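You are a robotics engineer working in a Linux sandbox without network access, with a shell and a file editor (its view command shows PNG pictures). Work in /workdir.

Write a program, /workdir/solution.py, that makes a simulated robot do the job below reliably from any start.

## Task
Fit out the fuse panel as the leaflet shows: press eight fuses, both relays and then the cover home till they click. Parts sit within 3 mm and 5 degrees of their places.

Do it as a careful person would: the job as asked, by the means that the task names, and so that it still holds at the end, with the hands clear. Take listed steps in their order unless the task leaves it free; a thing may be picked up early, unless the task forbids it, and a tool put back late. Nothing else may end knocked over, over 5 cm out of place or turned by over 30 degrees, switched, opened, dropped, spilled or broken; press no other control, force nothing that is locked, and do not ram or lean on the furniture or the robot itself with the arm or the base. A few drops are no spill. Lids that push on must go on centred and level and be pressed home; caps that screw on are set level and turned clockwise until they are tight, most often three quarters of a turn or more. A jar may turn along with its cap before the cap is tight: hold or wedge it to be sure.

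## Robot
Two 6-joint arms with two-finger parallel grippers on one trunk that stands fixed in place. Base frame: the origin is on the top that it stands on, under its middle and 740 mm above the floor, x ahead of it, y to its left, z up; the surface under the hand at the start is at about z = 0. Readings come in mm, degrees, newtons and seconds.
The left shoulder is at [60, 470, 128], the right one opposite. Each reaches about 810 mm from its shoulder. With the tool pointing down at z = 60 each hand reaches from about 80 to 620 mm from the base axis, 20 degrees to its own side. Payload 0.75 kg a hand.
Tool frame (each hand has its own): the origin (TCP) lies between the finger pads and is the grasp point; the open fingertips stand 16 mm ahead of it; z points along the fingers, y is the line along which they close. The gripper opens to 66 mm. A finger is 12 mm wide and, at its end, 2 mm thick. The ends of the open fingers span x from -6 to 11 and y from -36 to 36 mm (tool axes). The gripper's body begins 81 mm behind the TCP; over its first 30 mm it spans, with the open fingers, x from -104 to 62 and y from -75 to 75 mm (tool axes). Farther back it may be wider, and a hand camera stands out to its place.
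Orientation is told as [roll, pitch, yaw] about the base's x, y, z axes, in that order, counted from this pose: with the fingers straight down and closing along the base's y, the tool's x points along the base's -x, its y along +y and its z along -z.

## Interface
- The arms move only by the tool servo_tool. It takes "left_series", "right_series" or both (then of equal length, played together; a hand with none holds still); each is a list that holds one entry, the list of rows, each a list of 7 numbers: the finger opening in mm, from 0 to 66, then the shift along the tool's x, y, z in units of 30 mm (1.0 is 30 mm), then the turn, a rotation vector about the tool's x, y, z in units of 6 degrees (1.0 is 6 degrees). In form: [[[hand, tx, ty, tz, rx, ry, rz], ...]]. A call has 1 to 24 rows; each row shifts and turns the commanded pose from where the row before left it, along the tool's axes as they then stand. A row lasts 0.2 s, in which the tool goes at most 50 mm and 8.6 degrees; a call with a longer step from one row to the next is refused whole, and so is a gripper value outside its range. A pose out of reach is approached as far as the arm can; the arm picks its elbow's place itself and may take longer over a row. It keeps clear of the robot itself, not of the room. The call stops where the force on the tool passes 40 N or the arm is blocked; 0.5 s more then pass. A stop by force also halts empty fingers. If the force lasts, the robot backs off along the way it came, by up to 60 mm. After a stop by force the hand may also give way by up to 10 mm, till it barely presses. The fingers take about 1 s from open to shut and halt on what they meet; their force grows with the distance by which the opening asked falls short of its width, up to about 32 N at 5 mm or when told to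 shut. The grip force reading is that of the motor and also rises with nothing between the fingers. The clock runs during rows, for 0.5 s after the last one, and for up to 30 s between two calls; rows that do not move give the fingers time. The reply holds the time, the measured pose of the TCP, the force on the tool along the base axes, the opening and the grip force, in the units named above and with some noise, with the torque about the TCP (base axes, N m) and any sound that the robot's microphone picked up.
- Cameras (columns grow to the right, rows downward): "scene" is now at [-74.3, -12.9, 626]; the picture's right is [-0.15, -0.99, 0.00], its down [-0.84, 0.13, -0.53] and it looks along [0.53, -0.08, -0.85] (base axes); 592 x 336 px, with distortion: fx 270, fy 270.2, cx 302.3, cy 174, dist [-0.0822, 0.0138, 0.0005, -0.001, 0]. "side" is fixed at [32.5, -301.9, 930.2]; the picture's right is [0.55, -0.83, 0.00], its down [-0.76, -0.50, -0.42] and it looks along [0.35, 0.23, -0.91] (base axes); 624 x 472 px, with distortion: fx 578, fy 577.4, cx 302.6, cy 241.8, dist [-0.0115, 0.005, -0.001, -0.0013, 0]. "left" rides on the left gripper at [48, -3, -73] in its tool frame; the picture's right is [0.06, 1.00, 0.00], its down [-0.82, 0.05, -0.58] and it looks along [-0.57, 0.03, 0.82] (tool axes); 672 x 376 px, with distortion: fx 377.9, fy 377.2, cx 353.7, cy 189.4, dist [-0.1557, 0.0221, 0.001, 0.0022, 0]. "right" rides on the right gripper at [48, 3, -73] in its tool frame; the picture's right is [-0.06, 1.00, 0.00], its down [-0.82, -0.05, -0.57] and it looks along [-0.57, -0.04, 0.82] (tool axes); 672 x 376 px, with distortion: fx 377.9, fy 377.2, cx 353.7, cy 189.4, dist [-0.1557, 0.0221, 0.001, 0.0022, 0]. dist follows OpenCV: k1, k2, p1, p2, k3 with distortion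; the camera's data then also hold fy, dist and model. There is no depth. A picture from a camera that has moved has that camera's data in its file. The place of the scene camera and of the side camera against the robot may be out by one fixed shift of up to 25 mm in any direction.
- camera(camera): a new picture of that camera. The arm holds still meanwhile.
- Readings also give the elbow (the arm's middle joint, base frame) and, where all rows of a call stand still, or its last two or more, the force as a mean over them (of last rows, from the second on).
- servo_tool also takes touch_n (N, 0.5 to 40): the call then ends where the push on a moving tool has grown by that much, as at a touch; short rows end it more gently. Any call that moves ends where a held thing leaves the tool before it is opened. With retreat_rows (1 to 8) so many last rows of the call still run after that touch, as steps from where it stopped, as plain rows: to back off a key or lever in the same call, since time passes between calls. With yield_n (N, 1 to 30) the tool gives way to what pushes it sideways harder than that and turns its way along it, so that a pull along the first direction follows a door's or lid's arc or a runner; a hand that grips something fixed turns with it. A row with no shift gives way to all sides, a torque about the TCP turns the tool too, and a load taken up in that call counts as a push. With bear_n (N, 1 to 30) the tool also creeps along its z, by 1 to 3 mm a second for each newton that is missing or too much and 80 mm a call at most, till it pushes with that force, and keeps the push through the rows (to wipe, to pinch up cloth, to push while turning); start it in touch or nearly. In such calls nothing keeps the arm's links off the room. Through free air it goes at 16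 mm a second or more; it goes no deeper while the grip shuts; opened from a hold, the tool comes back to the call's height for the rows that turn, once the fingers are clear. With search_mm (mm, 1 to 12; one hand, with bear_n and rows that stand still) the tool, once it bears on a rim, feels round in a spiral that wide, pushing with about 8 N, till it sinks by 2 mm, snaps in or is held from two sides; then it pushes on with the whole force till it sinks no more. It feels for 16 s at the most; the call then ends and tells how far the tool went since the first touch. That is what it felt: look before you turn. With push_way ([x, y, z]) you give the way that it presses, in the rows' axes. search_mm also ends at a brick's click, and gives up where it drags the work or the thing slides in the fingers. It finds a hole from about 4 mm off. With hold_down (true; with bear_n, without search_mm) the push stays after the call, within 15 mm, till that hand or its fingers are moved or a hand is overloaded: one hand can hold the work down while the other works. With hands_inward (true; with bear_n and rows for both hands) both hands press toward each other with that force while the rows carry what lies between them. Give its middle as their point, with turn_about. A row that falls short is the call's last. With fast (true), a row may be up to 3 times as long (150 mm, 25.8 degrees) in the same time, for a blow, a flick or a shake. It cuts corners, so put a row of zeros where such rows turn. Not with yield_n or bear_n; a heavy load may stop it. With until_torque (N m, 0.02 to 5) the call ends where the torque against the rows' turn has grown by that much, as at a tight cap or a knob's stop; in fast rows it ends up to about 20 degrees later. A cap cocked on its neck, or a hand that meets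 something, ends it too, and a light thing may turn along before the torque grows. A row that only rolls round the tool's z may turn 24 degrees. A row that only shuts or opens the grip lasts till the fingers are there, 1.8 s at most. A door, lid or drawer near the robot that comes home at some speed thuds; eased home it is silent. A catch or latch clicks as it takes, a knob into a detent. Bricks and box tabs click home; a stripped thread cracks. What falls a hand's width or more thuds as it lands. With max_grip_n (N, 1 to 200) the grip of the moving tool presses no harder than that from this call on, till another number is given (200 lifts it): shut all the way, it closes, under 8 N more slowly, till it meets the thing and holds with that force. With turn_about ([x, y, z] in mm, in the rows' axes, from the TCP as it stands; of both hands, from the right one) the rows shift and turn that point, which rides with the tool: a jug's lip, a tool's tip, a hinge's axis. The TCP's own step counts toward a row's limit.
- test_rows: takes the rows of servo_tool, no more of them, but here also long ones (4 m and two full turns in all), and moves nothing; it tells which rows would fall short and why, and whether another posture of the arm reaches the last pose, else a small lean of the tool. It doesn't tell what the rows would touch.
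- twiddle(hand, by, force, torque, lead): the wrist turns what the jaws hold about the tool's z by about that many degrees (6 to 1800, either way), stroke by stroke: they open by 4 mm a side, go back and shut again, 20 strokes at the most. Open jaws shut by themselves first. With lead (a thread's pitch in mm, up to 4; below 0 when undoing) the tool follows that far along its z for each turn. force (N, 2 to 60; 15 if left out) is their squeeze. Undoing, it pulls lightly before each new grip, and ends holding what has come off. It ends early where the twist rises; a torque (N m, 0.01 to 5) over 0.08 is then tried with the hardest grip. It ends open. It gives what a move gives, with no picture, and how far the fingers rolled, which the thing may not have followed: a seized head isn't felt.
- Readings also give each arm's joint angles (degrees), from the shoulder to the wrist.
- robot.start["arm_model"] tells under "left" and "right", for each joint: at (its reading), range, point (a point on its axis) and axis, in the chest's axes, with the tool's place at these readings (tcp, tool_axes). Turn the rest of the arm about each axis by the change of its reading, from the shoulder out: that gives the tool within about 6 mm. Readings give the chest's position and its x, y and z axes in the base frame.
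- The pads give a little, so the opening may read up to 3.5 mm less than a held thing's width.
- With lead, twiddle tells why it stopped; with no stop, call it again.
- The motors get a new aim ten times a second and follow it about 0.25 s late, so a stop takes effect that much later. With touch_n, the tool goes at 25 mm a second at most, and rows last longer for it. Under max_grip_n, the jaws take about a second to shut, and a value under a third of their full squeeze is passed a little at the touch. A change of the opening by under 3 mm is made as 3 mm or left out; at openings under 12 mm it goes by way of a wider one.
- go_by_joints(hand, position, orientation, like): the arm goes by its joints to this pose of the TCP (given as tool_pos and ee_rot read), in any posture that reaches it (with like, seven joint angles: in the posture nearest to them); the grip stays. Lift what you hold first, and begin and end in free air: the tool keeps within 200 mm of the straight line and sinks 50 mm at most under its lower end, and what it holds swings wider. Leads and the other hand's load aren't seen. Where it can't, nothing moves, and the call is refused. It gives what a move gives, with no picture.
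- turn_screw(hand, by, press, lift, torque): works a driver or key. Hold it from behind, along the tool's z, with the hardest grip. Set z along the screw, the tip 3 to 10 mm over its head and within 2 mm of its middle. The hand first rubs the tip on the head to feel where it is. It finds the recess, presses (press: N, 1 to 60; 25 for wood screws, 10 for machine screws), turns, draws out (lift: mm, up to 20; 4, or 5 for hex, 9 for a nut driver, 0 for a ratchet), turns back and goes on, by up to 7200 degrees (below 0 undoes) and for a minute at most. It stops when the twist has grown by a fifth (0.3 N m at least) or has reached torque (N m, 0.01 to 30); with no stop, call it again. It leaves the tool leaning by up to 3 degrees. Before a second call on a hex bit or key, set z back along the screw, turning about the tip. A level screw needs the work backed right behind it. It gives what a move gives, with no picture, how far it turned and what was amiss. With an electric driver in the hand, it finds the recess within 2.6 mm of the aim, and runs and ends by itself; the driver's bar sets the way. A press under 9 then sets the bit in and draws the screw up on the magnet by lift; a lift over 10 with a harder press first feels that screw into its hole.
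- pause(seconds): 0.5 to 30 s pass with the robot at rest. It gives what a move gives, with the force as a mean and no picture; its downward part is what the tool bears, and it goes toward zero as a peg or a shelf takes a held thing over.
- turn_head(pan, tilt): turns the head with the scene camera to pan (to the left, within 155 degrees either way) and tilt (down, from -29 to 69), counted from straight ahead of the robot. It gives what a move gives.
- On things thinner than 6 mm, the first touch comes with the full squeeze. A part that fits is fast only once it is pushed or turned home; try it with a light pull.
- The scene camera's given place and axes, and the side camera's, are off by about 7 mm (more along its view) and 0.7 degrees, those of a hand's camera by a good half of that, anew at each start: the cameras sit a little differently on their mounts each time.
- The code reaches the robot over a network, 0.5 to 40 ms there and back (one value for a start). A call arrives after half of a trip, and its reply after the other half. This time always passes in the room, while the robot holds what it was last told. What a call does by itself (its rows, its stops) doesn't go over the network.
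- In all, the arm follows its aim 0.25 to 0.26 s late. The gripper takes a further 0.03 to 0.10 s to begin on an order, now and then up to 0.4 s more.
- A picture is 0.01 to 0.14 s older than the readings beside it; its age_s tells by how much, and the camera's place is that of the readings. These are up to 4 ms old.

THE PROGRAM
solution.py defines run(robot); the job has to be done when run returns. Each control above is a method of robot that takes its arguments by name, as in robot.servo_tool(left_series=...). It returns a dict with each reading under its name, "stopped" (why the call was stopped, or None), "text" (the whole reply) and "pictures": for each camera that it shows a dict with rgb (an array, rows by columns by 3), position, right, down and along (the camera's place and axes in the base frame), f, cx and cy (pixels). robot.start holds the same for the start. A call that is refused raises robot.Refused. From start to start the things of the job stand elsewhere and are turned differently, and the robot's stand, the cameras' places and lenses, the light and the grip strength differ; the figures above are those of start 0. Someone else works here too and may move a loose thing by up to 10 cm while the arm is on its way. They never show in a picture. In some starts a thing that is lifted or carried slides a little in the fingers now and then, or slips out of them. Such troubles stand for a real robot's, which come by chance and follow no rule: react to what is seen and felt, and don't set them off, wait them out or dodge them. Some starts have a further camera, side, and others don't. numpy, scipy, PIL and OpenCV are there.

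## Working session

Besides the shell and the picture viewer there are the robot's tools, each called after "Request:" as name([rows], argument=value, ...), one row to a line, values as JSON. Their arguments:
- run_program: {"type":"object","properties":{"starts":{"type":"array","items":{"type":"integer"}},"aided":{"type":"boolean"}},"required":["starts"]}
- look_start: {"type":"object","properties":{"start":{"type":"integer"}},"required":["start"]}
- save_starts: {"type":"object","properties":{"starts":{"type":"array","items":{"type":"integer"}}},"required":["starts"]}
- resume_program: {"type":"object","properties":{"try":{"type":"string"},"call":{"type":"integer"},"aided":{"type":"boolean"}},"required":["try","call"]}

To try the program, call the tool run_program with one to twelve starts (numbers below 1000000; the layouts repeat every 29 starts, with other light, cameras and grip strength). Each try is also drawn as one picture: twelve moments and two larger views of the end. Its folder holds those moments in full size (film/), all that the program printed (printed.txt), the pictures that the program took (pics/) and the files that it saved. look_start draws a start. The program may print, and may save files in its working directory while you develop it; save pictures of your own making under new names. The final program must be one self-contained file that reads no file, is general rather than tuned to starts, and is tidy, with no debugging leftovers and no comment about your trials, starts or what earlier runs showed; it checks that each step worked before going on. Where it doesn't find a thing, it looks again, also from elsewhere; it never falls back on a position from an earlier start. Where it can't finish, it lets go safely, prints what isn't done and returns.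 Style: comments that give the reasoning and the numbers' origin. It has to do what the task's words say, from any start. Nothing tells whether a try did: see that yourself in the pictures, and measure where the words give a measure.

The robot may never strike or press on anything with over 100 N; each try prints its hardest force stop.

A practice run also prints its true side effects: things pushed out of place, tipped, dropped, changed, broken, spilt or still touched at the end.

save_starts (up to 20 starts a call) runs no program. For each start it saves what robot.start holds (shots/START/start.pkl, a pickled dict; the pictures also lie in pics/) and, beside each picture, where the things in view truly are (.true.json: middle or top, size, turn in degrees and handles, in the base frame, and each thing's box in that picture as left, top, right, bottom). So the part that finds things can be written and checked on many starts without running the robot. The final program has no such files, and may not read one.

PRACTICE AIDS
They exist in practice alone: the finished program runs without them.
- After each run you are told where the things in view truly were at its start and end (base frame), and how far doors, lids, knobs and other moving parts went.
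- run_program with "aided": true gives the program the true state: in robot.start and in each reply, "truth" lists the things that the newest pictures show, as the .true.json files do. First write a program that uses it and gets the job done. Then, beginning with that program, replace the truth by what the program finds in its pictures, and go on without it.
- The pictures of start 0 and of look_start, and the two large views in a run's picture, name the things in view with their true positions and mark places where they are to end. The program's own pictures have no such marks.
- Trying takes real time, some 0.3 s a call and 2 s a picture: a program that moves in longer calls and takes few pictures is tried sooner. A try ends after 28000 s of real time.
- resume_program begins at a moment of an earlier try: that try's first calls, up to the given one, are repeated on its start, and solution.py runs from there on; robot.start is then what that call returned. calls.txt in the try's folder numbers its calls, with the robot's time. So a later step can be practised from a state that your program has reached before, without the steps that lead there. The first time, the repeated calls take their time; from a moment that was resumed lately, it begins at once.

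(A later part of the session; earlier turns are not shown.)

```bash
cd /workdir; cat src/a_geom.py src/b_view.py src/c_panel.py
```

```text
import cv2
import numpy as np
from scipy import ndimage
from scipy.spatial.transform import Rotation

# ---------------------------------------------------------------- geometry
# Lengths are in mm and angles in radians unless a name says otherwise. A pose is a 4 x 4 matrix.

DEG = np.pi / 180
X, Y, Z = np.eye(3)


def vec(*values):
    return np.array(values, float)


def rot(rotvec):
    return cv2.Rodrigues(np.asarray(rotvec, float))[0]


def rotvec(matrix):
    return Rotation.from_matrix(matrix).as_rotvec()


def pose(matrix=np.eye(3), place=(0, 0, 0)):
    result = np.eye(4)
    result[:3, :3] = matrix
    result[:3, 3] = place
    return result


def flat_pose(x, y, yaw, z=0.0):
    return pose(rot(Z * yaw), (x, y, z))


def inv(p):
    return pose(p[:3, :3].T, -p[:3, :3].T @ p[:3, 3])


def apply(p, points):
    return np.asarray(points, float) @ p[:3, :3].T + p[:3, 3]


def shifted(p, shift):
    return pose(p[:3, :3], p[:3, 3] + shift)


def nudged(p, step):
    """The pose shifted by step[:3] and turned by step[3:], both along its own axes."""
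    return p @ pose(rot(step[3:]), step[:3])


def difference(a, b):
    """The step for which nudged(a, step) is b."""
    d = inv(a) @ b
    return np.r_[d[:3, 3], rotvec(d[:3, :3])]


def yaw_of(p):
    return np.arctan2(p[1, 0], p[0, 0])


def wrap(angle, period=2 * np.pi):
    return (angle + period / 2) % period - period / 2


def norm(v):
    return np.linalg.norm(v, axis=-1)


def pointing_down(yaw=0.0, lean=0.0):
    """Tool axes with the fingers down; lean > 0 lifts the side of the hand's camera."""
    return rot(Z * yaw) @ rot(Y * (np.pi + lean))


def solve(residuals, start, steps, rounds=8, soft=None):
    """Gauss-Newton with numeric slopes; residuals beyond `soft` lose their weight (Cauchy)."""
    x = np.array(start, float)
    steps = np.broadcast_to(steps, x.shape)
    for _ in range(rounds):
        r = residuals(x)
        slopes = np.array([residuals(x + d) - r for d in np.diag(steps)]).T
        weight = np.ones_like(r) if soft is None else 1 / np.sqrt(1 + (r / soft) ** 2)
        change = np.linalg.lstsq(slopes * weight[:, None], -r * weight, rcond=None)[0]
        x += change * steps
        if np.abs(change).max() < 0.1:
            break
    return x



# ---------------------------------------------------------------- pictures

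class View:
    """A picture, its lens, and the camera's pose: `given` by the robot, `pose` as best known."""

    def __init__(self, picture):
        self.rgb = picture["rgb"].astype(np.float32)
        self.focal = vec(picture["f"], picture["fy"])
        self.middle = vec(picture["cx"], picture["cy"])
        self.dist = np.array(picture["dist"], float)
        axes = np.column_stack([picture[key] for key in ("right", "down", "along")])
        self.given = self.pose = pose(rot(rotvec(axes)), picture["position"])
        self.clear = np.ones(self.rgb.shape[:2], np.float32)  # 0 where the fingers hide the scene

    def project(self, points, camera=None):
        local = apply(inv(self.pose if camera is None else camera), points)
        depth = np.maximum(local[..., 2], 1e-3)
        x, y = local[..., 0] / depth, local[..., 1] / depth
        r2 = np.minimum(x * x + y * y, 2.5)  # beyond the picture's corners the lens model folds back
        k1, k2, p1, p2, k3 = self.dist
        radial = 1 + r2 * (k1 + r2 * (k2 + r2 * k3))
        bent = np.stack([x * radial + 2 * p1 * x * y + p2 * (r2 + 2 * x * x),
                         y * radial + 2 * p2 * x * y + p1 * (r2 + 2 * y * y)], -1)
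        return np.clip(bent * self.focal + self.middle, -9999, 9999)

    def rays(self, pixels):
        """Lines of sight in the camera's axes, of depth 1."""
        bent = (np.asarray(pixels, float) - self.middle) / self.focal
        flat = cv2.undistortPointsIter(bent.reshape(-1, 1, 2), np.eye(3), self.dist, None, None,
                                       (cv2.TERM_CRITERIA_COUNT, 30, 0))[:, 0]
        return np.c_[flat, np.ones(len(flat))].reshape(bent.shape[:-1] + (3,))

    def hit(self, pixels, height):
        rays = self.rays(pixels) @ self.pose[:3, :3].T
        return self.pose[:3, 3] + rays * ((height - self.pose[2, 3]) / rays[..., 2:])

    def shows(self, pixels):
        """Which of a list of pixels lie in the picture and beside the fingers."""
        return read_at(self.clear, pixels[None])[0] > 0.99 if len(pixels) else np.zeros(0, bool)

    def sample(self, image, points):
        """An image of this view's size, read at a grid of points in the room; 0 outside the picture."""
        return read_at(image, self.project(points))


def read_at(image, pixels):
    return cv2.remap(image, pixels.astype(np.float32), None, cv2.INTER_LINEAR)


def grid(x_span, y_span, step, height):
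    """Points of a level plane: rows go along x, columns along y."""
    x, y = np.meshgrid(np.arange(x_span[0], x_span[1] + step / 2, step),
                       np.arange(y_span[0], y_span[1] + step / 2, step), indexing="ij")
    return np.stack([x, y, np.full(x.shape, float(height))], -1)


def within(points, centre, half):
    return (np.abs(points[..., :len(half)] - centre) <= half).all(-1)


# ---------------------------------------------------------------- the panel
# The panel is screwed down, so it serves as the frame of the room: the origin is on the table
# under its middle, x points away from the robot, y to the left. All sizes were measured in
# rectified pictures.

PLATE_TOP = 40.0
PLATE, TIER, BOARD = vec(51, 94), vec(57, 100), vec(72, 118)  # half sizes of its three steps
FAR, NEAR = 30.0, -17.0  # x of the two rows of sockets

# The leaflet's steps 2 to 4 in its order: the part and the middle of its socket.
SOCKETS = [("green", FAR, -27), ("orange", FAR, 6), ("blue", FAR, 39), ("red", FAR, 72),
           ("blue", NEAR, -27), ("red", NEAR, 6), ("yellow", NEAR, 39), ("brown", NEAR, 72),
           ("relay", FAR, -68), ("relay", NEAR, -68)]

# The white words by the sockets are sharp landmarks: x and y of the ink's centroid, y of the
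# word's middle, and its length. All are 7 mm high, and each pair of rows is one label.
WORDS = np.array([
    (21.22, 72.67, 72.4, 17.8), (12.89, 72.37, 72.4, 13.0),  # PUMP 10 A
    (21.02, 39.52, 39.4, 21.1), (12.92, 39.55, 39.5, 13.0),  # FRIDGE 15 A
    (20.97, 6.34, 6.3, 17.3), (12.79, 6.43, 6.4, 9.6),  # HOOD 5 A
    (20.87, -26.89, -26.8, 16.5), (12.84, -26.62, -26.8, 13.8),  # SLIDE 30 A
    (16.65, -67.72, -68.0, 17.9), (8.19, -67.41, -68.0, 18.6),  # PUMP RELAY
    (-26.21, 71.98, 72.3, 21.3), (-34.50, 71.96, 72.4, 14.5),  # LIGHTS 7.5 A
    (-25.90, 39.56, 39.3, 14.5), (-34.52, 39.95, 39.6, 13.9),  # STEP 20 A
    (-26.20, 6.19, 6.4, 10.9), (-34.45, 6.29, 6.3, 13.1),  # FAN 10 A
    (-26.15, -26.76, -26.7, 22.5), (-34.45, -26.76, -26.8, 13.0),  # HEATER 15 A
    (-30.44, -67.79, -68.0, 14.5), (-38.74, -67.36, -68.0, 18.6)])  # STEP RELAY


def match_panel(view, x_span, y_span, yaws, scales=(1.0,)):
    """Lay the picture flat and slide a drawing of the ten labels over its small bright spots.

    Returns the correlation, the panel's pose and the scale at which it fits best.
    """
    step, half = 2.0, vec(56, 100)
    stencil = grid(*np.c_[-half, half], step, PLATE_TOP)
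    area = grid(x_span + half[0] * vec(-1, 1), y_span + half[1] * vec(-1, 1), step, PLATE_TOP)
    light = view.sample(cv2.GaussianBlur(view.rgb.min(2), (0, 0), 0.8), area) + 8
    ground = cv2.morphologyEx(light, cv2.MORPH_OPEN, np.ones((11, 11)))  # 22 mm: higher than a label
    ink = np.clip(np.log(light / ground), 0, 0.7) * (view.sample(view.clear, area) > 0.99)
    best = 0.0, np.eye(4), 1.0
    for yaw in yaws:
        for scale in scales:
            local = stencil @ rot(Z * yaw) / scale
            drawing = np.any([within(local, (x, y), (4, length / 2)) for x, _, y, length in WORDS], axis=0)
            scores = cv2.matchTemplate(ink, cv2.GaussianBlur(np.float32(drawing), (0, 0), 1), cv2.TM_CCOEFF_NORMED)
            row, column = np.unravel_index(scores.argmax(), scores.shape)
            if scores.max() > best[0]:
                best = scores.max(), flat_pose(x_span[0] + row * step, y_span[0] + column * step, yaw), scale
    return best


def sight_words(view, rough):
    """Centroids of the words (if rough: of whole labels) that are in full view: (points, pixels)."""
    white = view.rgb.min(2)  # coloured fuses are dark in their weakest channel
    points, pixels = [], []
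    for words in WORDS.reshape(-1, 2 if rough else 1, 4):
        x, y = np.average(words[:, :2], axis=0, weights=words[:, 3])
        half = vec(np.ptp(words[:, 0]) / 2 + 3.5, words[:, 3].max() / 2)
        middle = vec(words[:, 0].mean(), words[0, 2])
        reach = half + (vec(6, 5) if rough else vec(0.6, 2))  # lines are 1.2 apart, labels over 10
        window = grid(*np.c_[middle - reach, middle + reach], 0.25, PLATE_TOP)
        if view.sample(view.clear, window)[within(window, middle, half + 0.5)].min() < 0.99:
            continue
        patch = view.sample(white, window) * (view.sample(view.clear, window) > 0.99)
        ground, peak = np.percentile(patch[patch > 0], (15, 97))
        ink = np.clip((patch - ground) / (peak - ground + 1) - 0.2, 0, 0.6)
        inked = window[ink > 0.25][:, :2]
        # A word that is partly hidden, or has something bright beside it, has the wrong size.
        if peak < 1.6 * ground or not len(inked) or np.abs(np.ptp(inked, axis=0) - 2 * half).max() > (4 if rough else 1.3):
            continue
        points.append((x, y, PLATE_TOP))
        pixels.append(view.project(np.average(window.reshape(-1, 3), axis=0, weights=ink.ravel())))
    return np.reshape(points, (-1, 3)), np.reshape(pixels, (-1, 2))


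def fit_camera(view, doubt, passes):
    """Correct view.pose by the words, given its doubt (mm, radians). Returns how many words agree."""
    before, spread = view.pose, np.repeat(doubt, 3)
    for rough in passes:
        points, pixels = sight_words(view, rough)
        if not len(points):
            return 0
        noise = 1.5 if rough else 0.3  # pixels

        def residuals(step):
            return np.r_[(view.project(points, nudged(before, step)) - pixels).ravel() / noise, step / spread]

        start = solve(residuals, difference(before, view.pose), np.repeat((0.05, 2e-4), 3), 2)
        view.pose = nudged(before, solve(residuals, start, np.repeat((0.05, 2e-4), 3), soft=2))
    return int((norm(view.project(points) - pixels) < 1.2).sum())


def lock_on(view):
    """Find the camera's pose from the panel when it may be off by several cm and degrees."""
    _, seen, scale = match_panel(view, (-70, 70), (-70, 70), np.arange(-9, 10, 3) * DEG, (0.92, 0.96, 1, 1.04, 1.08))
    view.pose = inv(seen) @ view.pose
    view.pose[:3, 3] = (view.pose[:3, 3] - Z * PLATE_TOP) / scale + Z * PLATE_TOP
    return fit_camera(view, (30, 6 * DEG), (True, True, True, False, False))
```

```bash
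cd /workdir; cat src/d_chain.py src/e_arm.py
```

```text
# ---------------------------------------------------------------- arms

class Chain:
    """One arm as waist, shoulder, elbow and a roll-pitch-roll wrist, with sizes from arm_model.

    Joint values are those of the right arm; the left one, its mirror image, counts three of them
    the other way round.
    """

    def __init__(self, model, chest):
        used = [0, 1, 3, 4, 5, 6]
        points = np.array(model["point"])[used]
        mirror = np.sign(model["axis"][0][2])
        self.shoulder = points[1] + chest
        upper, fore = points[2] - points[1], points[4] - points[2]
        self.lengths = norm(upper), norm(fore), norm(model["tcp"] - points[4])
        self.crank = np.arccos(upper[2] / norm(upper)) * np.sign(upper[:2] @ fore[:2]) - model["at"][1] * DEG
        limits = np.array(model["range"])[used] * vec(mirror, 1, 1, mirror, 1, mirror)[:, None] * DEG
        self.low, self.high = limits.min(1), limits.max(1)
        # Turned more than 77 degrees inward the waist meets the robot's body (test_rows says so).
        self.low[0], self.high[0] = sorted(vec(-60, 76) * mirror * DEG)

    def elbow(self, q):
        return self.shoulder + rot(Z * q[0]) @ rot(Y * (q[1] + self.crank)) @ Z * self.lengths[0]

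    def forward(self, q):
        fore = rot(Z * q[0]) @ rot(Y * (q[1] + q[2]))
        axes = fore @ rot(Z * q[3]) @ rot(Y * q[4]) @ rot(Z * q[5])
        return pose(axes, self.elbow(q) + fore[:, 2] * self.lengths[1] + axes[:, 2] * self.lengths[2])

    def joints(self, p):
        """Joint values with the elbow up and the wrist bent down; a wrist out of reach is pulled in."""
        upper, fore, hand = self.lengths
        wrist = p[:3, 3] - p[:3, 2] * hand - self.shoulder
        span = min(norm(wrist), upper + fore - 1e-6)
        slope = np.arctan2(norm(wrist[:2]), wrist[2])
        at_shoulder = np.arccos(np.clip((upper ** 2 + span ** 2 - fore ** 2) / (2 * upper * span), -1, 1))
        at_wrist = np.arccos(np.clip((fore ** 2 + span ** 2 - upper ** 2) / (2 * fore * span), -1, 1))
        waist, lift = np.arctan2(wrist[1], wrist[0]), slope - at_shoulder - self.crank
        m = (rot(Z * waist) @ rot(Y * (slope + at_wrist))).T @ p[:3, :3]
        return vec(waist, lift, slope + at_wrist - lift, np.arctan2(m[1, 2], m[0, 2]),
                   np.arccos(np.clip(m[2, 2], -1, 1)), np.arctan2(m[2, 1], -m[2, 0]))

    def margin(self, q):
        """How far the joints are from their stops, a stretched elbow and a straight wrist."""
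        return min((q - self.low).min(), (self.high - q).min(), q[2] - self.crank - 14 * DEG, q[4] - 15 * DEG)



class Setback(Exception):
    """A step did not work out; the caller makes the arm safe, looks again and tries anew."""


OPEN = 66.0
TIP_HALF = 5.0  # a finger ends in a straight edge 10 mm long, along the hand's x

# Outline of a finger, measured in the other hand's pictures: depth behind the tip, x from and to,
# and y of the inner and outer face beyond half the opening.
FINGER = np.array([(0, -5, 5, 0, 1.5), (25, -15, 13, 1.5, 13), (45, -23, 22, 3, 22), (65, -31, 34, 5, 24),
                   (85, -33, 34, 6, 24)])

# Joint stiffness in N mm per radian, from the force readings against the joints' lag.
STIFFNESS = vec(400, 150, 250, 100, 200, 50) * 1e3

# Friction lets a joint stand still while its aim turns round; this is a little under that angle.
SLACK = vec(0.25, 1.0, 0.6, 0, 0, 0) * DEG


class Arm:
    """An arm with its camera. Its `hand` pose lies in the panel's frame, midway between the tips.

    The readings are off by some mm and degrees, so the hand is reckoned through a model that is
    fitted to views of the panel: base pose, an offset for each joint, and the camera's mount. The
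    tips are then measured in the camera's own picture, which ties them to all that it sees.
    """

    def __init__(self, robot, side, panel):
        self.robot, self.side = robot, side
        self.chain = Chain(robot.start["arm_model"][side], robot.start["chest position"])
        self.read(robot.start)
        self.given_mount = inv(self.chain.forward(self.q)) @ View(robot.start["pictures"][side]).given
        self.first_base = inv(panel)
        self.model = np.zeros(18)
        self.base, self.offsets, self.mount = self.unpack(self.model)
        self.tips = inv(self.given_mount) @ pose(place=16 * Z)  # the hand's pose as the camera sees it
        self.tips_doubt = 8.0
        self.trim = np.eye(4)  # what the last close look at the panel adds to the model
        self.sightings, self.brightest, self.ready = [], 0, False
        self.aim, self.gap_aim, self.clicks = self.q, OPEN, 0
        self.resume()

    # ---- model

    def unpack(self, model):
        return nudged(np.eye(4), model[:6]) @ self.first_base, model[6:12], nudged(self.given_mount, model[12:])

    def camera_at(self, q):
        return self.trim @ self.base @ self.chain.forward(q + self.offsets) @ self.mount

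    def hand_at(self, q):
        return self.camera_at(q) @ self.tips

    def joints_for(self, hand):
        return self.chain.joints(inv(self.trim @ self.base) @ hand @ inv(self.mount @ self.tips)) - self.offsets

    @property
    def hand(self):
        return self.hand_at(self.q)

    def learn(self, view):
        """Fit the model anew, with one more view whose pose is known from the panel."""
        self.sightings.append((self.q, view.pose @ self.tips))
        # Doubts: the first guess of the panel on a level table, the joints' zeros, the mount.
        doubt = np.r_[30, 30, 2, vec(0.2, 0.2, 4, 2, 2, 2, 2, 2, 2) * DEG, 6, 6, 6, vec(0.6, 0.6, 0.6) * DEG]
        scatter = np.repeat((0.5, 0.3 * DEG), 3)

        def residuals(model):
            base, offsets, mount = self.unpack(model)
            misses = [difference(seen, base @ self.chain.forward(q + offsets) @ mount @ self.tips) / scatter
                      for q, seen in self.sightings]
            return np.r_[np.ravel(misses), model / doubt]

        self.model = solve(residuals, self.model, doubt / 100, 4)
        self.base, self.offsets, self.mount = self.unpack(self.model)

    # ---- seeing

    def framed(self, picture, gap):
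        """A view of this hand's camera, with the fingers at that opening masked out."""
        view = View(picture)
        view.pose = self.camera_at(self.q)
        for way in (-1, 1):
            outline = np.array([[(x, way * (gap / 2 + y), -row[0]) for x in row[1:3] for y in row[3:]] for row in FINGER])
            for piece in zip(outline, outline[1:]):
                pixels = view.project(apply(self.tips, np.vstack(piece)), np.eye(4))
                cv2.fillConvexPoly(view.clear, cv2.convexHull(pixels.round().astype(np.int32)), 0)
        margin = 2 * int(4 * self.tips_doubt) + 1  # a mm at the tips is four pixels
        view.clear = cv2.erode(view.clear, np.ones((margin, margin)))
        return view

    def look(self):
        view = self.framed(self.robot.camera(camera=self.side)["pictures"][self.side], self.gap)
        if self.gap > OPEN - 1:
            self.brightest = np.maximum(self.brightest, view.rgb.mean(2))
        return view

    def find_tips(self, view):
        """Measure the open fingers' tips: they are what stayed dark in all pictures so far."""
        corners = []
        for way in (-1, 1):
            expected = view.project(apply(self.tips, (TIP_HALF, way * OPEN / 2, 0)), np.eye(4))
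            window = expected + grid((-70, 70), (-70, 70), 0.25, 0)[..., :2]
            patch = cv2.GaussianBlur(read_at(self.brightest, window), (0, 0), 1.5)
            dark, light = np.percentile(patch, (8, 70))
            labels, _ = ndimage.label(patch < (dark + light) / 2)
            finger = window[labels == np.bincount(labels[labels > 0], minlength=2).argmax()]
            if light < 1.5 * dark or not len(finger):
                return False
            corners.append(finger[np.argmax(finger @ vec(-way, -1))] + vec(-way, -1) * 0.4)  # blur rounds it off
        rays = view.rays(corners)
        depths, miss = np.linalg.lstsq(np.c_[-rays[0], rays[1]], OPEN * self.tips[:3, 1], rcond=None)[:2]
        found = pose(self.tips[:3, :3], depths @ rays / 2 - TIP_HALF * self.tips[:3, 0])
        if miss[0] > 1.5 ** 2 or norm(difference(self.tips, found)) > 20:
            return False
        self.sightings = [(q, seen @ inv(self.tips) @ found) for q, seen in self.sightings]
        self.tips, self.tips_doubt = found, 1.0
        return True

    # ---- moving

    def read(self, reply):
        axes = Rotation.from_euler("xyz", reply[self.side + "_ee_rot"], degrees=True).as_matrix()
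        self.q = self.chain.joints(pose(axes @ pointing_down(), reply[self.side + "_tool_pos"]))
        self.gap = reply[self.side + "_finger_gap"]
        self.force = np.array(reply[self.side + "_force"])
        self.reply = reply

    def resume(self):
        """Rows count from the robot's own aim, which a stop changes: set it to where the arm is."""
        tool = self.chain.forward(self.q)
        angles = Rotation.from_matrix(tool[:3, :3] @ pointing_down().T).as_euler("xyz", degrees=True)
        self.aim, self.slack = self.q, np.zeros(6)
        self.read(self.robot.go_by_joints(hand=self.side, position=tool[:3, 3].tolist(), orientation=angles.tolist(),
                                          like=self.reply[self.side + "_joint angles"]))

    def play(self, path, gap=None):
        """Go through a list of joint values, in as many rows as the servo's limits ask for."""
        self.gap_aim = self.gap_aim if gap is None else float(np.clip(gap, 0, OPEN))
        rows = []
        for goal in path:
            count = 1
            while True:
                poses = [self.chain.forward(q) for q in np.linspace(self.aim, goal, count + 1)]
                steps = np.array([difference(a, b) for a, b in zip(poses, poses[1:])])
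                excess = max(norm(steps[:, :3]).max() / 40, norm(steps[:, 3:]).max() / (8.4 * DEG))
                if excess <= 1:
                    break
                count = max(count + 1, int(count * excess))
            rows += [[self.gap_aim, *(step[:3] / 30).tolist(), *(step[3:] / (6 * DEG)).tolist()] for step in steps]
            self.slack = np.clip(self.slack + goal - self.aim, -SLACK / 2, SLACK / 2)
            self.aim = goal
        for first in range(0, len(rows), 24):
            self.read(self.robot.servo_tool(**{self.side + "_series": [rows[first:first + 24]]}))
            self.clicks += any(sound in str(self.reply.get("heard")) for sound in ("snap", "click"))
            if self.reply["stopped"] or "out of reach" in self.reply["text"]:
                self.aim = self.q
                raise Setback(self.reply["stopped"] or "the arm fell short")

    def rest(self, rows=1, gap=None):
        self.play([self.aim] * rows, gap)

    def line(self, start, goal, pace=15.0):
        """Joint values along a straight way between two hand poses, `pace` mm a row."""
        step = difference(start, goal)
        count = int(np.ceil(max(norm(step[:3]) / pace, norm(step[3:]) / (4 * DEG), 1)))
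        return [self.joints_for(nudged(start, step * k / count)) for k in range(1, count + 1)]

    def shift(self, by, pace=15.0, gap=None):
        aimed = self.hand_at(self.aim)
        self.play(self.line(aimed, shifted(aimed, by), pace), gap)

    def steer(self, goal):
        """Turn each joint by what it is off; one that turns round has its slack taken up as well."""
        hand = self.hand
        turn = rotvec(goal[:3, :3] @ hand[:3, :3].T)
        turn *= np.clip(1 - 0.4 * DEG / (norm(turn) + 1e-9), 0, 0.8)  # the servo is deaf to 0.4 degrees
        want = self.joints_for(pose(rot(turn) @ hand[:3, :3], goal[:3, 3])) - self.q
        take_up = (np.sign(want) * SLACK / 2 - self.slack) * np.clip(np.abs(want) / (0.08 * DEG), 0, 1)
        count = 1 + int(norm(goal[:3, 3] - hand[:3, 3]) / 10)
        self.play(np.linspace(self.aim + take_up, self.aim + take_up + want, count + 1)[1:])

    def sink(self, goal, within=0.6):
        """Come down onto a pose in shrinking steps; false if something holds the hand up before.

        The shoulder's slack is over a centimetre in height, so fine moves only ever go down.
        """
        stuck = 0.0
        for _ in range(12):
            miss = self.hand[:3, 3] - goal[:3, 3]
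            if miss[2] < 0.5 and (norm(miss[:2]) < within or miss[2] < -0.5):
                break
            drop = max(miss[2] - max(min(0.3 * miss[2], 4), 2 * (norm(miss[:2]) - within)) * (miss[2] > 1.5), 0)
            self.steer(shifted(goal, Z * (miss[2] - drop)))
            sunk = miss[2] + goal[2, 3] - self.hand[2, 3]
            stuck = stuck + drop if sunk < 0.25 * drop else 0.0
            if stuck > 5:
                return False
        return True

    def yielding(self, force, point):
        """How far to aim the joints ahead so that their springs push with `force` at `point`."""
        local = apply(inv(self.hand), point)
        slopes = [(apply(self.hand_at(self.q + d), local) - point) / 1e-4 for d in np.eye(6) * 1e-4]
        return np.array(slopes) @ force / STIFFNESS
```

```bash
cd /workdir; cat src/f_outline.py src/g_room.py src/h_plan.py src/i_ready.py
```

```text
# ---------------------------------------------------------------- outlines

def corners_of(box):
    return np.array(np.meshgrid(*box, indexing="ij"), float).reshape(3, -1).T


def outline(view, boxes, p):
    """Points on the silhouette of some boxes at pose p, a few pixels apart, and the outward normals."""
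    corners = [corners_of(box) for box in boxes]
    pixels = [view.project(apply(p, c)).astype(np.float32) for c in corners]
    hulls = [cv2.convexHull(uv, returnPoints=False)[:, 0] for uv in pixels]
    sides = []
    for uv, hull in zip(pixels, hulls):
        along = uv[np.roll(hull, -1)] - uv[hull]
        sides.append(along[:, ::-1] * vec(1, -1) / (norm(along)[:, None] + 1e-9))
    points, normals = [np.zeros((0, 3))], [np.zeros((0, 2))]
    for k, hull in enumerate(hulls):
        for a, b, normal in zip(hull, np.roll(hull, -1), sides[k]):
            length = norm(pixels[k][b] - pixels[k][a])
            if not 4 < length < 1000:
                continue
            share = np.linspace(2, length - 2, min(int(length / 2), 30))[:, None] / length
            line = corners[k][a] + share * (corners[k][b] - corners[k][a])
            just_outside = view.project(apply(p, line)) + 0.2 * normal
            for uv, other, outward in zip(pixels, hulls, sides):
                covered = (((just_outside[:, None] - uv[other]) * outward).sum(-1) < 0).all(1)
                line, just_outside = line[~covered], just_outside[~covered]
            points.append(line)
            normals.append(np.tile(normal, (len(line), 1)))
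    return np.vstack(points), np.vstack(normals)


def find_edges(image, pixels, normals, reach, floor):
    """Where, along each normal, an image of `how much like the thing` drops to nothing.

    The drop is judged against the level inside, so that a dim face counts as much as a bright one.
    Returns the offsets in pixels and whether a drop above `floor` was there.
    """
    steps = np.arange(-reach - 2, reach + 2.1, 0.5)
    lines = pixels[:, None] + normals[:, None] * steps[:, None]
    sideways = normals[:, None, ::-1] * vec(1, -1)
    profile = np.mean([read_at(image, lines + side * sideways) for side in (-1, 0, 1)], axis=0)
    drop = profile[:, :-8] - profile[:, 8:]
    slope = np.maximum(profile[:, :-2] - profile[:, 2:], 0)
    score = drop * slope[:, 3:-3] / (np.abs(profile[:, :-8]) + np.abs(profile[:, 8:]) + 4 * floor) ** 1.7
    best, each = score.argmax(1), np.arange(len(pixels))
    near = best[:, None] + np.arange(7)
    weight = slope[each[:, None], near] ** 2 + 1e-12
    return (weight * steps[1:-1][near]).sum(1) / weight.sum(1), drop[each, best] > floor


def fit_outline(layers, prior, doubt, reaches, start=None):
    """The pose, near `prior` within `doubt` (six values along its axes), whose outlines fit best.

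    A layer is (view, image, floor, boxes). Returns the pose and, for each layer, the share of its
    visible outline that lies on an edge.
    """
    step = np.zeros(6) if start is None else difference(prior, start)
    for reach in reaches:
        sightings = []
        for view, image, floor, boxes in layers:
            points, normals = outline(view, boxes, nudged(prior, step))
            pixels = view.project(apply(nudged(prior, step), points))
            visible = view.shows(pixels)
            points, normals, pixels = points[visible], normals[visible], pixels[visible]
            offsets, found = find_edges(image, pixels, normals, reach, floor) if len(points) else (np.zeros(0), [])
            edges = pixels + normals * offsets[:, None]
            sightings.append((view, points[found], normals[found], edges[found], len(points)))

        def misses(s):
            p = nudged(prior, s)
            return [((view.project(apply(p, points)) - edges) * normals).sum(1) for view, points, normals, edges, _ in sightings]

        noise, count = 0.2 + 0.15 * reach, sum(map(len, misses(step)))
        step = solve(lambda s: np.r_[np.concatenate(misses(s)) / noise, s / doubt], step, np.repeat((0.02, 1e-3), 3), 5,
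                     np.r_[np.ones(count), np.full(6, 9)])
    return nudged(prior, step), [(np.abs(miss) < 1).sum() / max(seen[-1], 12) for miss, seen in zip(misses(step), sightings)]

# ---------------------------------------------------------------- the things, and room for the hand

class Shape:
    """A part's own frame starts in the middle of its head: x runs to the pins, y along its width."""

    def __init__(self, boxes, length, seated):
        self.boxes, self.seated = boxes, seated  # seated: height of the head when it is home
        self.body = np.c_[np.min(boxes, axis=(0, 2)), np.max(boxes, axis=(0, 2))]
        self.whole = np.array([(0, length), *self.body[1:]])
        self.middle, self.half = self.body.mean(1), np.ptp(self.body, axis=1) / 2


# Sizes from outlines in close pictures; the fuse is the standard blade type, with a rim on its head.
FUSE = Shape([((0, 2.2), (-9.55, 9.55), (-2.46, 2.46)), ((2.2, 12.1), (-9.27, 9.27), (-2.42, 2.42))], 18.8, 49.4)
RELAY = Shape([((0, 22), (-11, 11), (-7.12, 7.12)), ((22, 24.2), (-10.97, 10.97), (-7.5, 7.5))], 31.0, 61.3)
RELAY_LABEL = [((0, 0), (-8.07, 8.07), (-4.63, 4.63))]

HOLDER = ((-115, 115), (-45, 45), (0, 18))
COVER = ((-98, 98), (-55, 55), (0, 45))
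COVER_HANDLE = ((-25, 25), (-5, 5), (45, 56))
LEAFLET_LEAN = 35 * DEG
LEAFLET = ((0, 3), (-210, 210), (0, 323))


class Part:
    def __init__(self, name, p):
        self.name, self.pose = name, p
        self.shape = RELAY if name == "relay" else FUSE
        self.home = False

    @property
    def middle(self):
        return apply(self.pose, self.shape.middle)


def skin(box, spacing):
    """Points on the faces of a box."""
    axes = [np.linspace(low, high, 2 + int((high - low) / spacing)) for low, high in box]
    points = np.array(np.meshgrid(*axes)).reshape(3, -1).T
    return points[(points[..., None] == np.array(box)).any((1, 2))]


# The rest of the hand, measured like FINGER: rails, camera, the motor that stands out behind, and the wrist.
HAND_BODY = np.vstack([skin(box, 19) for box in (
    ((-26, 26), (-76, 76), (-118, -86)), ((40, 70), (-18, 18), (-115, -86)), ((-140, -80), (-27, 27), (-168, -112)),
    ((-108, 58), (-30, 30), (-130, -97)), ((-50, 35), (-36, 36), (-250, -130)))])


def hand_skin(gap):
    """Points on the hand, and the room that each needs: the farther from the tips, the less sure it is."""
    depths = vec(0, 2, 4, 7, 10, 14, 18, 23, 29, 36, 44, 53, 63, 74, 85)
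    x0, x1, inner, outer = (np.interp(depths, FINGER[:, 0], column) for column in FINGER.T[1:])
    fingers = [np.c_[x0 + share * (x1 - x0), way * (gap / 2 + y), -depths]
               for share in (0, 0.33, 0.67, 1) for y in (inner, outer) for way in (-1, 1)]
    points = np.vstack(fingers + [HAND_BODY])
    return points, 0.7 - 0.045 * points[:, 2]


def distances(points, blocks):
    """From each point to the nearest of some (pose, box) blocks; below 0 inside one."""
    frames = np.array([p for p, _ in blocks], np.float32)
    boxes = np.array([box for _, box in blocks], np.float32)
    local = (np.float32(points) - frames[:, None, :3, 3]) @ frames[:, :3, :3]
    beyond = np.maximum(boxes[:, None, :, 0] - local, local - boxes[:, None, :, 1])
    return (norm(np.maximum(beyond, 0)) + np.minimum(beyond.max(-1), 0)).min(0)


class Room:
    """What stands on the table, in the panel's frame."""

    def __init__(self, panel):
        self.robot_base = inv(panel)
        self.parts = []
        self.holder = self.cover = None
        self.leaflet = pose(rot(Y * LEAFLET_LEAN), (177, 3, 0))

    def blocks(self, without=None):
        here = np.eye(4)
        steps = (BOARD, 10), (TIER, 28), (PLATE, PLATE_TOP)
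        blocks = [(here, ((-x, x), (-y, y), (0, z))) for (x, y), z in steps]
        blocks += [(here, ((57, 75), (y - 8, y + 8), (0, 28))) for y in (-30, 30)]  # the two terminal posts
        blocks += [(self.robot_base, ((-55, 55), (-55, 55), (0, 130))), (self.robot_base, ((-40, 40), (-40, 40), (0, 700)))]
        blocks += [(self.leaflet, LEAFLET), (here, ((365, 400), (-900, 900), (0, 900)))]  # the wall is right behind it
        blocks += [(self.robot_base, ((-60, 165), (y - 110, y + 110), (0, 70))) for y in (-470, 470)]  # the arms' feet
        blocks += [(part.pose, part.shape.whole) for part in self.parts if part is not without]
        if self.holder is not None:  # spare fuses stand 10 mm out of its slots
            blocks += [(self.holder, HOLDER), (self.holder, ((-105, 105), (-32, 32), (0, 29)))]
        if self.cover is not None and without is not COVER:
            blocks += [(self.cover, COVER), (self.cover, COVER_HANDLE)]
        return blocks

    def clearance(self, arm, hand, gap, without=None, load=()):
        """Room to spare round the hand, the forearm and `load` (points in the hand's frame)."""
        points, needs = hand_skin(gap)
        wrist, elbow = apply(hand, (0, 0, -216)), apply(arm.base, arm.chain.elbow(arm.joints_for(hand)))
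        body = apply(hand, points)
        table = (body[:, 2] - needs)[points[:, 2] < -20].min()
        points = np.vstack([body, np.linspace(wrist, elbow, 9), apply(hand, np.reshape(load, (-1, 3)))])
        needs = np.r_[needs, np.full(9, 45), np.zeros(len(load))]
        return min(table + 3, (distances(points, self.blocks(without)) - needs).min())

    def allows(self, arm, hand, gap, without=None, margin=4 * DEG):
        """Whether the arm can come straight down onto this pose."""
        return (all(arm.chain.margin(arm.joints_for(shifted(hand, Z * up))) > margin for up in (0, 60))
                and all(self.clearance(arm, shifted(hand, Z * up), gap, without) > 0 for up in (0, 25, 60)))

# ---------------------------------------------------------------- planning

HOVER = 1.2  # tips that rub on the table drag the hand aside when they shut
TRAVEL_HEIGHT = 115.0  # tips over the cover, the cake and the seated relays, with the arm's sag to spare


def raised(arm, hand, height):
    """Joint values up a vertical line to that height, as far as the arm can follow it."""
    path = [arm.joints_for(hand)]
    for up in np.arange(20, height - hand[2, 3] + 20, 20):
        q = arm.joints_for(shifted(hand, Z * up))
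        if arm.chain.margin(q) < DEG or np.abs(q - path[-1]).max() > 30 * DEG:
            break
        path.append(q)
    return path


def travel(arm, room, goal, gap=None, held=None, load=()):
    """Rise, swing across by the joints, and come down to `goal`."""
    height = TRAVEL_HEIGHT - min([0, *(np.reshape(load, (-1, 3)) @ goal[2, :3])])
    up, down = raised(arm, arm.hand_at(arm.aim), height)[1:] or [arm.aim], raised(arm, goal, height)[::-1]
    best = -np.inf, None
    for tuck, lift in sorted(((t, k) for t in (0, 15, -15, 30) for k in (0, 7, 14, 22)), key=lambda b: norm(vec(*b))):
        # Where the straight swing would graze something, the shoulder lifts and the elbow bends on the way.
        count = 2 + int(np.abs(down[0] - up[-1]).max() / (16 * DEG))
        share = np.linspace(0, 1, count + 1)[1:, None]
        swing = up[-1] + share * (down[0] - up[-1]) + np.sin(np.pi * share) * vec(0, -lift, tuck, 0, 0, 0) * DEG
        spare = min(room.clearance(arm, arm.hand_at(q), OPEN, held, load) for q in swing[:-1])
        if all(arm.chain.margin(q) > 0 for q in swing[:-1]) and spare > best[0]:
            best = spare, swing
        if best[0] > 25:
            break
    if best[0] < 3:
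        raise Setback("no free way for the arm")
    arm.play(up)
    arm.play([*best[1], *down], gap)


def upright_grip(shape, tilt):
    """The hand in a lying part's frame, leaning back over its head by `tilt`, camera side down.

    Turned by a right angle, the part stands upright with the camera looking down on its head. The
    lower corner of the tips sits just over the table; the other one stays clear of the plate.
    """
    corner = vec(0.8 if shape is FUSE else 6.0, 0, max(HOVER - shape.half[2], -3.5))
    return pose(pointing_down(0, -tilt), corner + TIP_HALF * vec(np.cos(tilt), 0, np.sin(tilt)))


def seat_of(shape, x, y):
    """A part's pose in its socket, with the side that lay on top toward the robot."""
    return pose(np.column_stack([-Z, -Y, -X]), (x, y, shape.seated))


def opening(width, slack):
    return min(width + 2 * slack, OPEN)


def free_spots(room, part):
    """Places with open table round them, the nearest to the panel first: the model is best there."""
    spots = grid((-250, 150), (-330, 250), 20, 8).reshape(-1, 3)
    spots = spots[distances(spots, room.blocks(part)) > 26]
    return spots[np.argsort(norm(spots))] * vec(1, 1, 0)


def takeable(arm, room, part, lying, grip, gap, margin):
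    """Whether the hand fits there, with nothing between its low camera and the part's head."""
    if not room.allows(arm, lying @ grip, gap, part, margin):
        return False
    sight = np.linspace((lying @ grip @ inv(arm.tips))[:3, 3], lying[:3, 3], 15)
    return distances(sight, room.blocks(part)).min() > 13


def stagings(arm, room, part, tilt):
    """Yield poses, flat on the table, from which the arm can take the part with its upright grip."""
    grip, gap = upright_grip(part.shape, tilt), opening(2 * part.shape.half[1], 7)
    for margin in (14 * DEG, 7 * DEG):
        for spot in free_spots(room, part):
            for heading in np.arange(0, 360, 15) * DEG:
                lying = flat_pose(*spot[:2], heading, part.shape.half[2]) @ pose(place=-part.shape.middle)
                # The part never lands exactly as planned, so the take must also work a little off.
                if takeable(arm, room, part, lying, grip, gap, margin) and all(room.allows(arm, nudged(lying, vec(way * 3, way * 3, 0, 0, 0, way * 4 * DEG)) @ grip, gap, part, margin)
                       for way in (-1, 1)):
                    yield lying
                    break


def fetch_grips(part):
    """Ways to pinch a part as it lies, the surest first: (hand, opening, the part once it is squeezed)."""
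    shape, axes = part.shape, part.pose[:3, :3]
    corners = apply(part.pose, corners_of(shape.whole))
    flat = abs(axes[2, 2]) > 0.8
    options = []
    for axis, cost in ((1, 0), (0, 3), (2, 5)):  # across its width, end to end, across its thickness
        if abs(axes[2, axis]) > 0.72:
            continue
        square = np.arctan2(axes[1, axis], axes[0, axis])
        for skew in (0, 12, -12, 24, -24, 36, -36):
            across = rot(Z * (square + skew * DEG)) @ X
            extent = corners @ across
            centre = part.middle + across * ((extent.max() + extent.min()) / 2 - part.middle @ across)
            squeezed = pose(rot(Z * skew * DEG) @ axes, centre + rot(Z * skew * DEG) @ (part.pose[:3, 3] - centre))
            lowest = max(corners[:, 2].min() + HOVER, centre[2] - 5)
            for side in (-90, 90):
                for lean in vec(0, 15, -15, 30, -30, 45, -45) * DEG:
                    turned = pointing_down(square + (skew + side) * DEG, lean)
                    for rise in np.arange(0, corners[:, 2].max() - lowest - 3.5, 4):
                        hand = pose(turned, (*centre[:2], lowest + rise + TIP_HALF * abs(np.sin(lean))))
                        for slack, tight in ((6, 0), (3.5, 2), (2, 4)):
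                            options.append((cost + abs(skew) / 5 + abs(lean) * 3 * flat + rise / 3 + tight,
                                            hand, opening(np.ptp(extent), slack), squeezed))
    options.sort(key=lambda option: option[0])
    return [option[1:] for option in options]


def laid_down(shape, hand, held, lying):
    """The hand's pose that lays a held part as nearly as it can in the pose `lying`.

    The hand only swings about its closing line, by 60 degrees at most: a part topples the rest.
    """
    up = held[:3, 2] * np.sign(held[2, 2] + 1e-9)
    line = hand[:3, 1]
    swing = rot(line * np.clip(np.arctan2(np.cross(up, Z) @ line, up[2]), -60 * DEG, 60 * DEG))
    tipped = swing @ held[:3, :3]
    turn = rot(Z * (yaw_of(lying) - yaw_of(tipped))) @ swing
    move = pose(turn, apply(lying, shape.middle) - turn @ apply(held, shape.middle))
    ends = np.vstack([apply(move @ held, corners_of(shape.whole)), apply(move @ hand, TIP_HALF * np.array([X, -X]))])
    return shifted(move @ hand, Z * (0.5 - ends[:, 2].min()))


def vantages(arm, room, target, distance):
    """Hand poses in reach, well over the table, from which the camera looks straight at a point."""
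    for lean in vec(35, 22, 48, 8, -6) * DEG:  # at 35 degrees the camera looks straight down
        for yaw in np.arange(0, 360, 15) * DEG:
            camera = pose(pointing_down(yaw, lean)) @ inv(arm.tips)
            hand = pose(pointing_down(yaw, lean), target - camera[:3, 2] * distance - camera[:3, 3])
            if arm.chain.margin(arm.joints_for(hand)) > 5 * DEG and room.clearance(arm, hand, OPEN) > 12:
                yield hand


def watch(arm, room, target, distance, unlike=()):
    """Take a picture of a point, as steeply as may be and not from where the views `unlike` were taken."""
    def cost(hand):
        sight = (hand @ inv(arm.tips))[:3, 2]
        likeness = max([0.85] + [sight @ (target - view.pose[:3, 3]) / norm(target - view.pose[:3, 3]) for view in unlike])
        return 5 * sight[2] + 25 * likeness + 0.3 * np.abs(arm.joints_for(hand) - arm.q).max()

    for reach in (distance, 1.4 * distance):
        for hand in sorted(vantages(arm, room, target, reach), key=cost)[:1]:
            travel(arm, room, hand, OPEN)
            arm.rest()
            return arm.look()
    return None

# ---------------------------------------------------------------- getting an arm ready

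def park(arm, room):
    """Take the hand up and out to its own side, ahead of its shoulder."""
    place = arm.chain.shoulder * vec(0, 1, 0) + vec(290, 0, 270)
    hand = arm.hand_at(arm.chain.joints(pose(pointing_down(), place)))
    if norm(hand[:3, 3] - arm.hand[:3, 3]) > 50:
        travel(arm, room, hand, OPEN)


def calibrate(arm, room):
    """Fit the arm's model to views of the panel from postures as unlike as possible; measure the tips."""
    hands = [hand for distance in (220, 280) for hand in vantages(arm, room, Z * PLATE_TOP, distance)]
    blank = arm.framed(arm.robot.start["pictures"][arm.side], OPEN)
    words = np.c_[WORDS[:, :2], np.full(len(WORDS), PLATE_TOP)]
    # The first view is aimed with the roughest model, so it should show the labels with room round them.
    shown = np.array([[np.min([blank.shows(blank.project(words + off, hand @ inv(arm.tips)))
                               for off in reach * np.array([X, -X, Y, -Y])], axis=0).sum() for reach in (11, 25)]
                      for hand in hands])
    joints = np.array([arm.joints_for(hand) for hand in hands]) * vec(3, 3, 3, 1, 1, 0.5)
    novelty = np.full(len(hands), 9.0)
    for _ in range(14):
        if len(arm.sightings) >= 6:
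            break
        merit = novelty * (shown[:, 0] >= min(10, shown[:, 0].max() - 2)) if arm.sightings else shown.sum(1) * np.minimum(novelty, 1)
        choice = merit.argmax()
        novelty = np.minimum(novelty, norm(joints - joints[choice]))
        travel(arm, room, hands[choice], OPEN)
        arm.rest()
        view = arm.look()
        agree = fit_camera(view, (10, 3 * DEG), (True, True, False, False)) if arm.sightings else 0
        if agree < 8:
            view.pose = arm.camera_at(arm.q)
            agree = lock_on(view) - 4
        if agree >= 8:
            arm.learn(view)
    if len(arm.sightings) < 4:
        raise Setback("the panel's labels were not seen clearly")
    # The tips show against bare table, which is all round the panel; a few views make sure of it.
    side = np.sign(arm.chain.shoulder[1])
    for count, (x, y) in enumerate([(-170, 120), (-190, 20), (-140, 210), (120, 160), (-170, -80), (120, 60)]):
        view = watch(arm, room, vec(x, side * y, 0), 260)
        if count >= 1 and view and arm.find_tips(view):
            arm.ready = True
            return
    raise Setback("the fingertips were not seen clearly")
```

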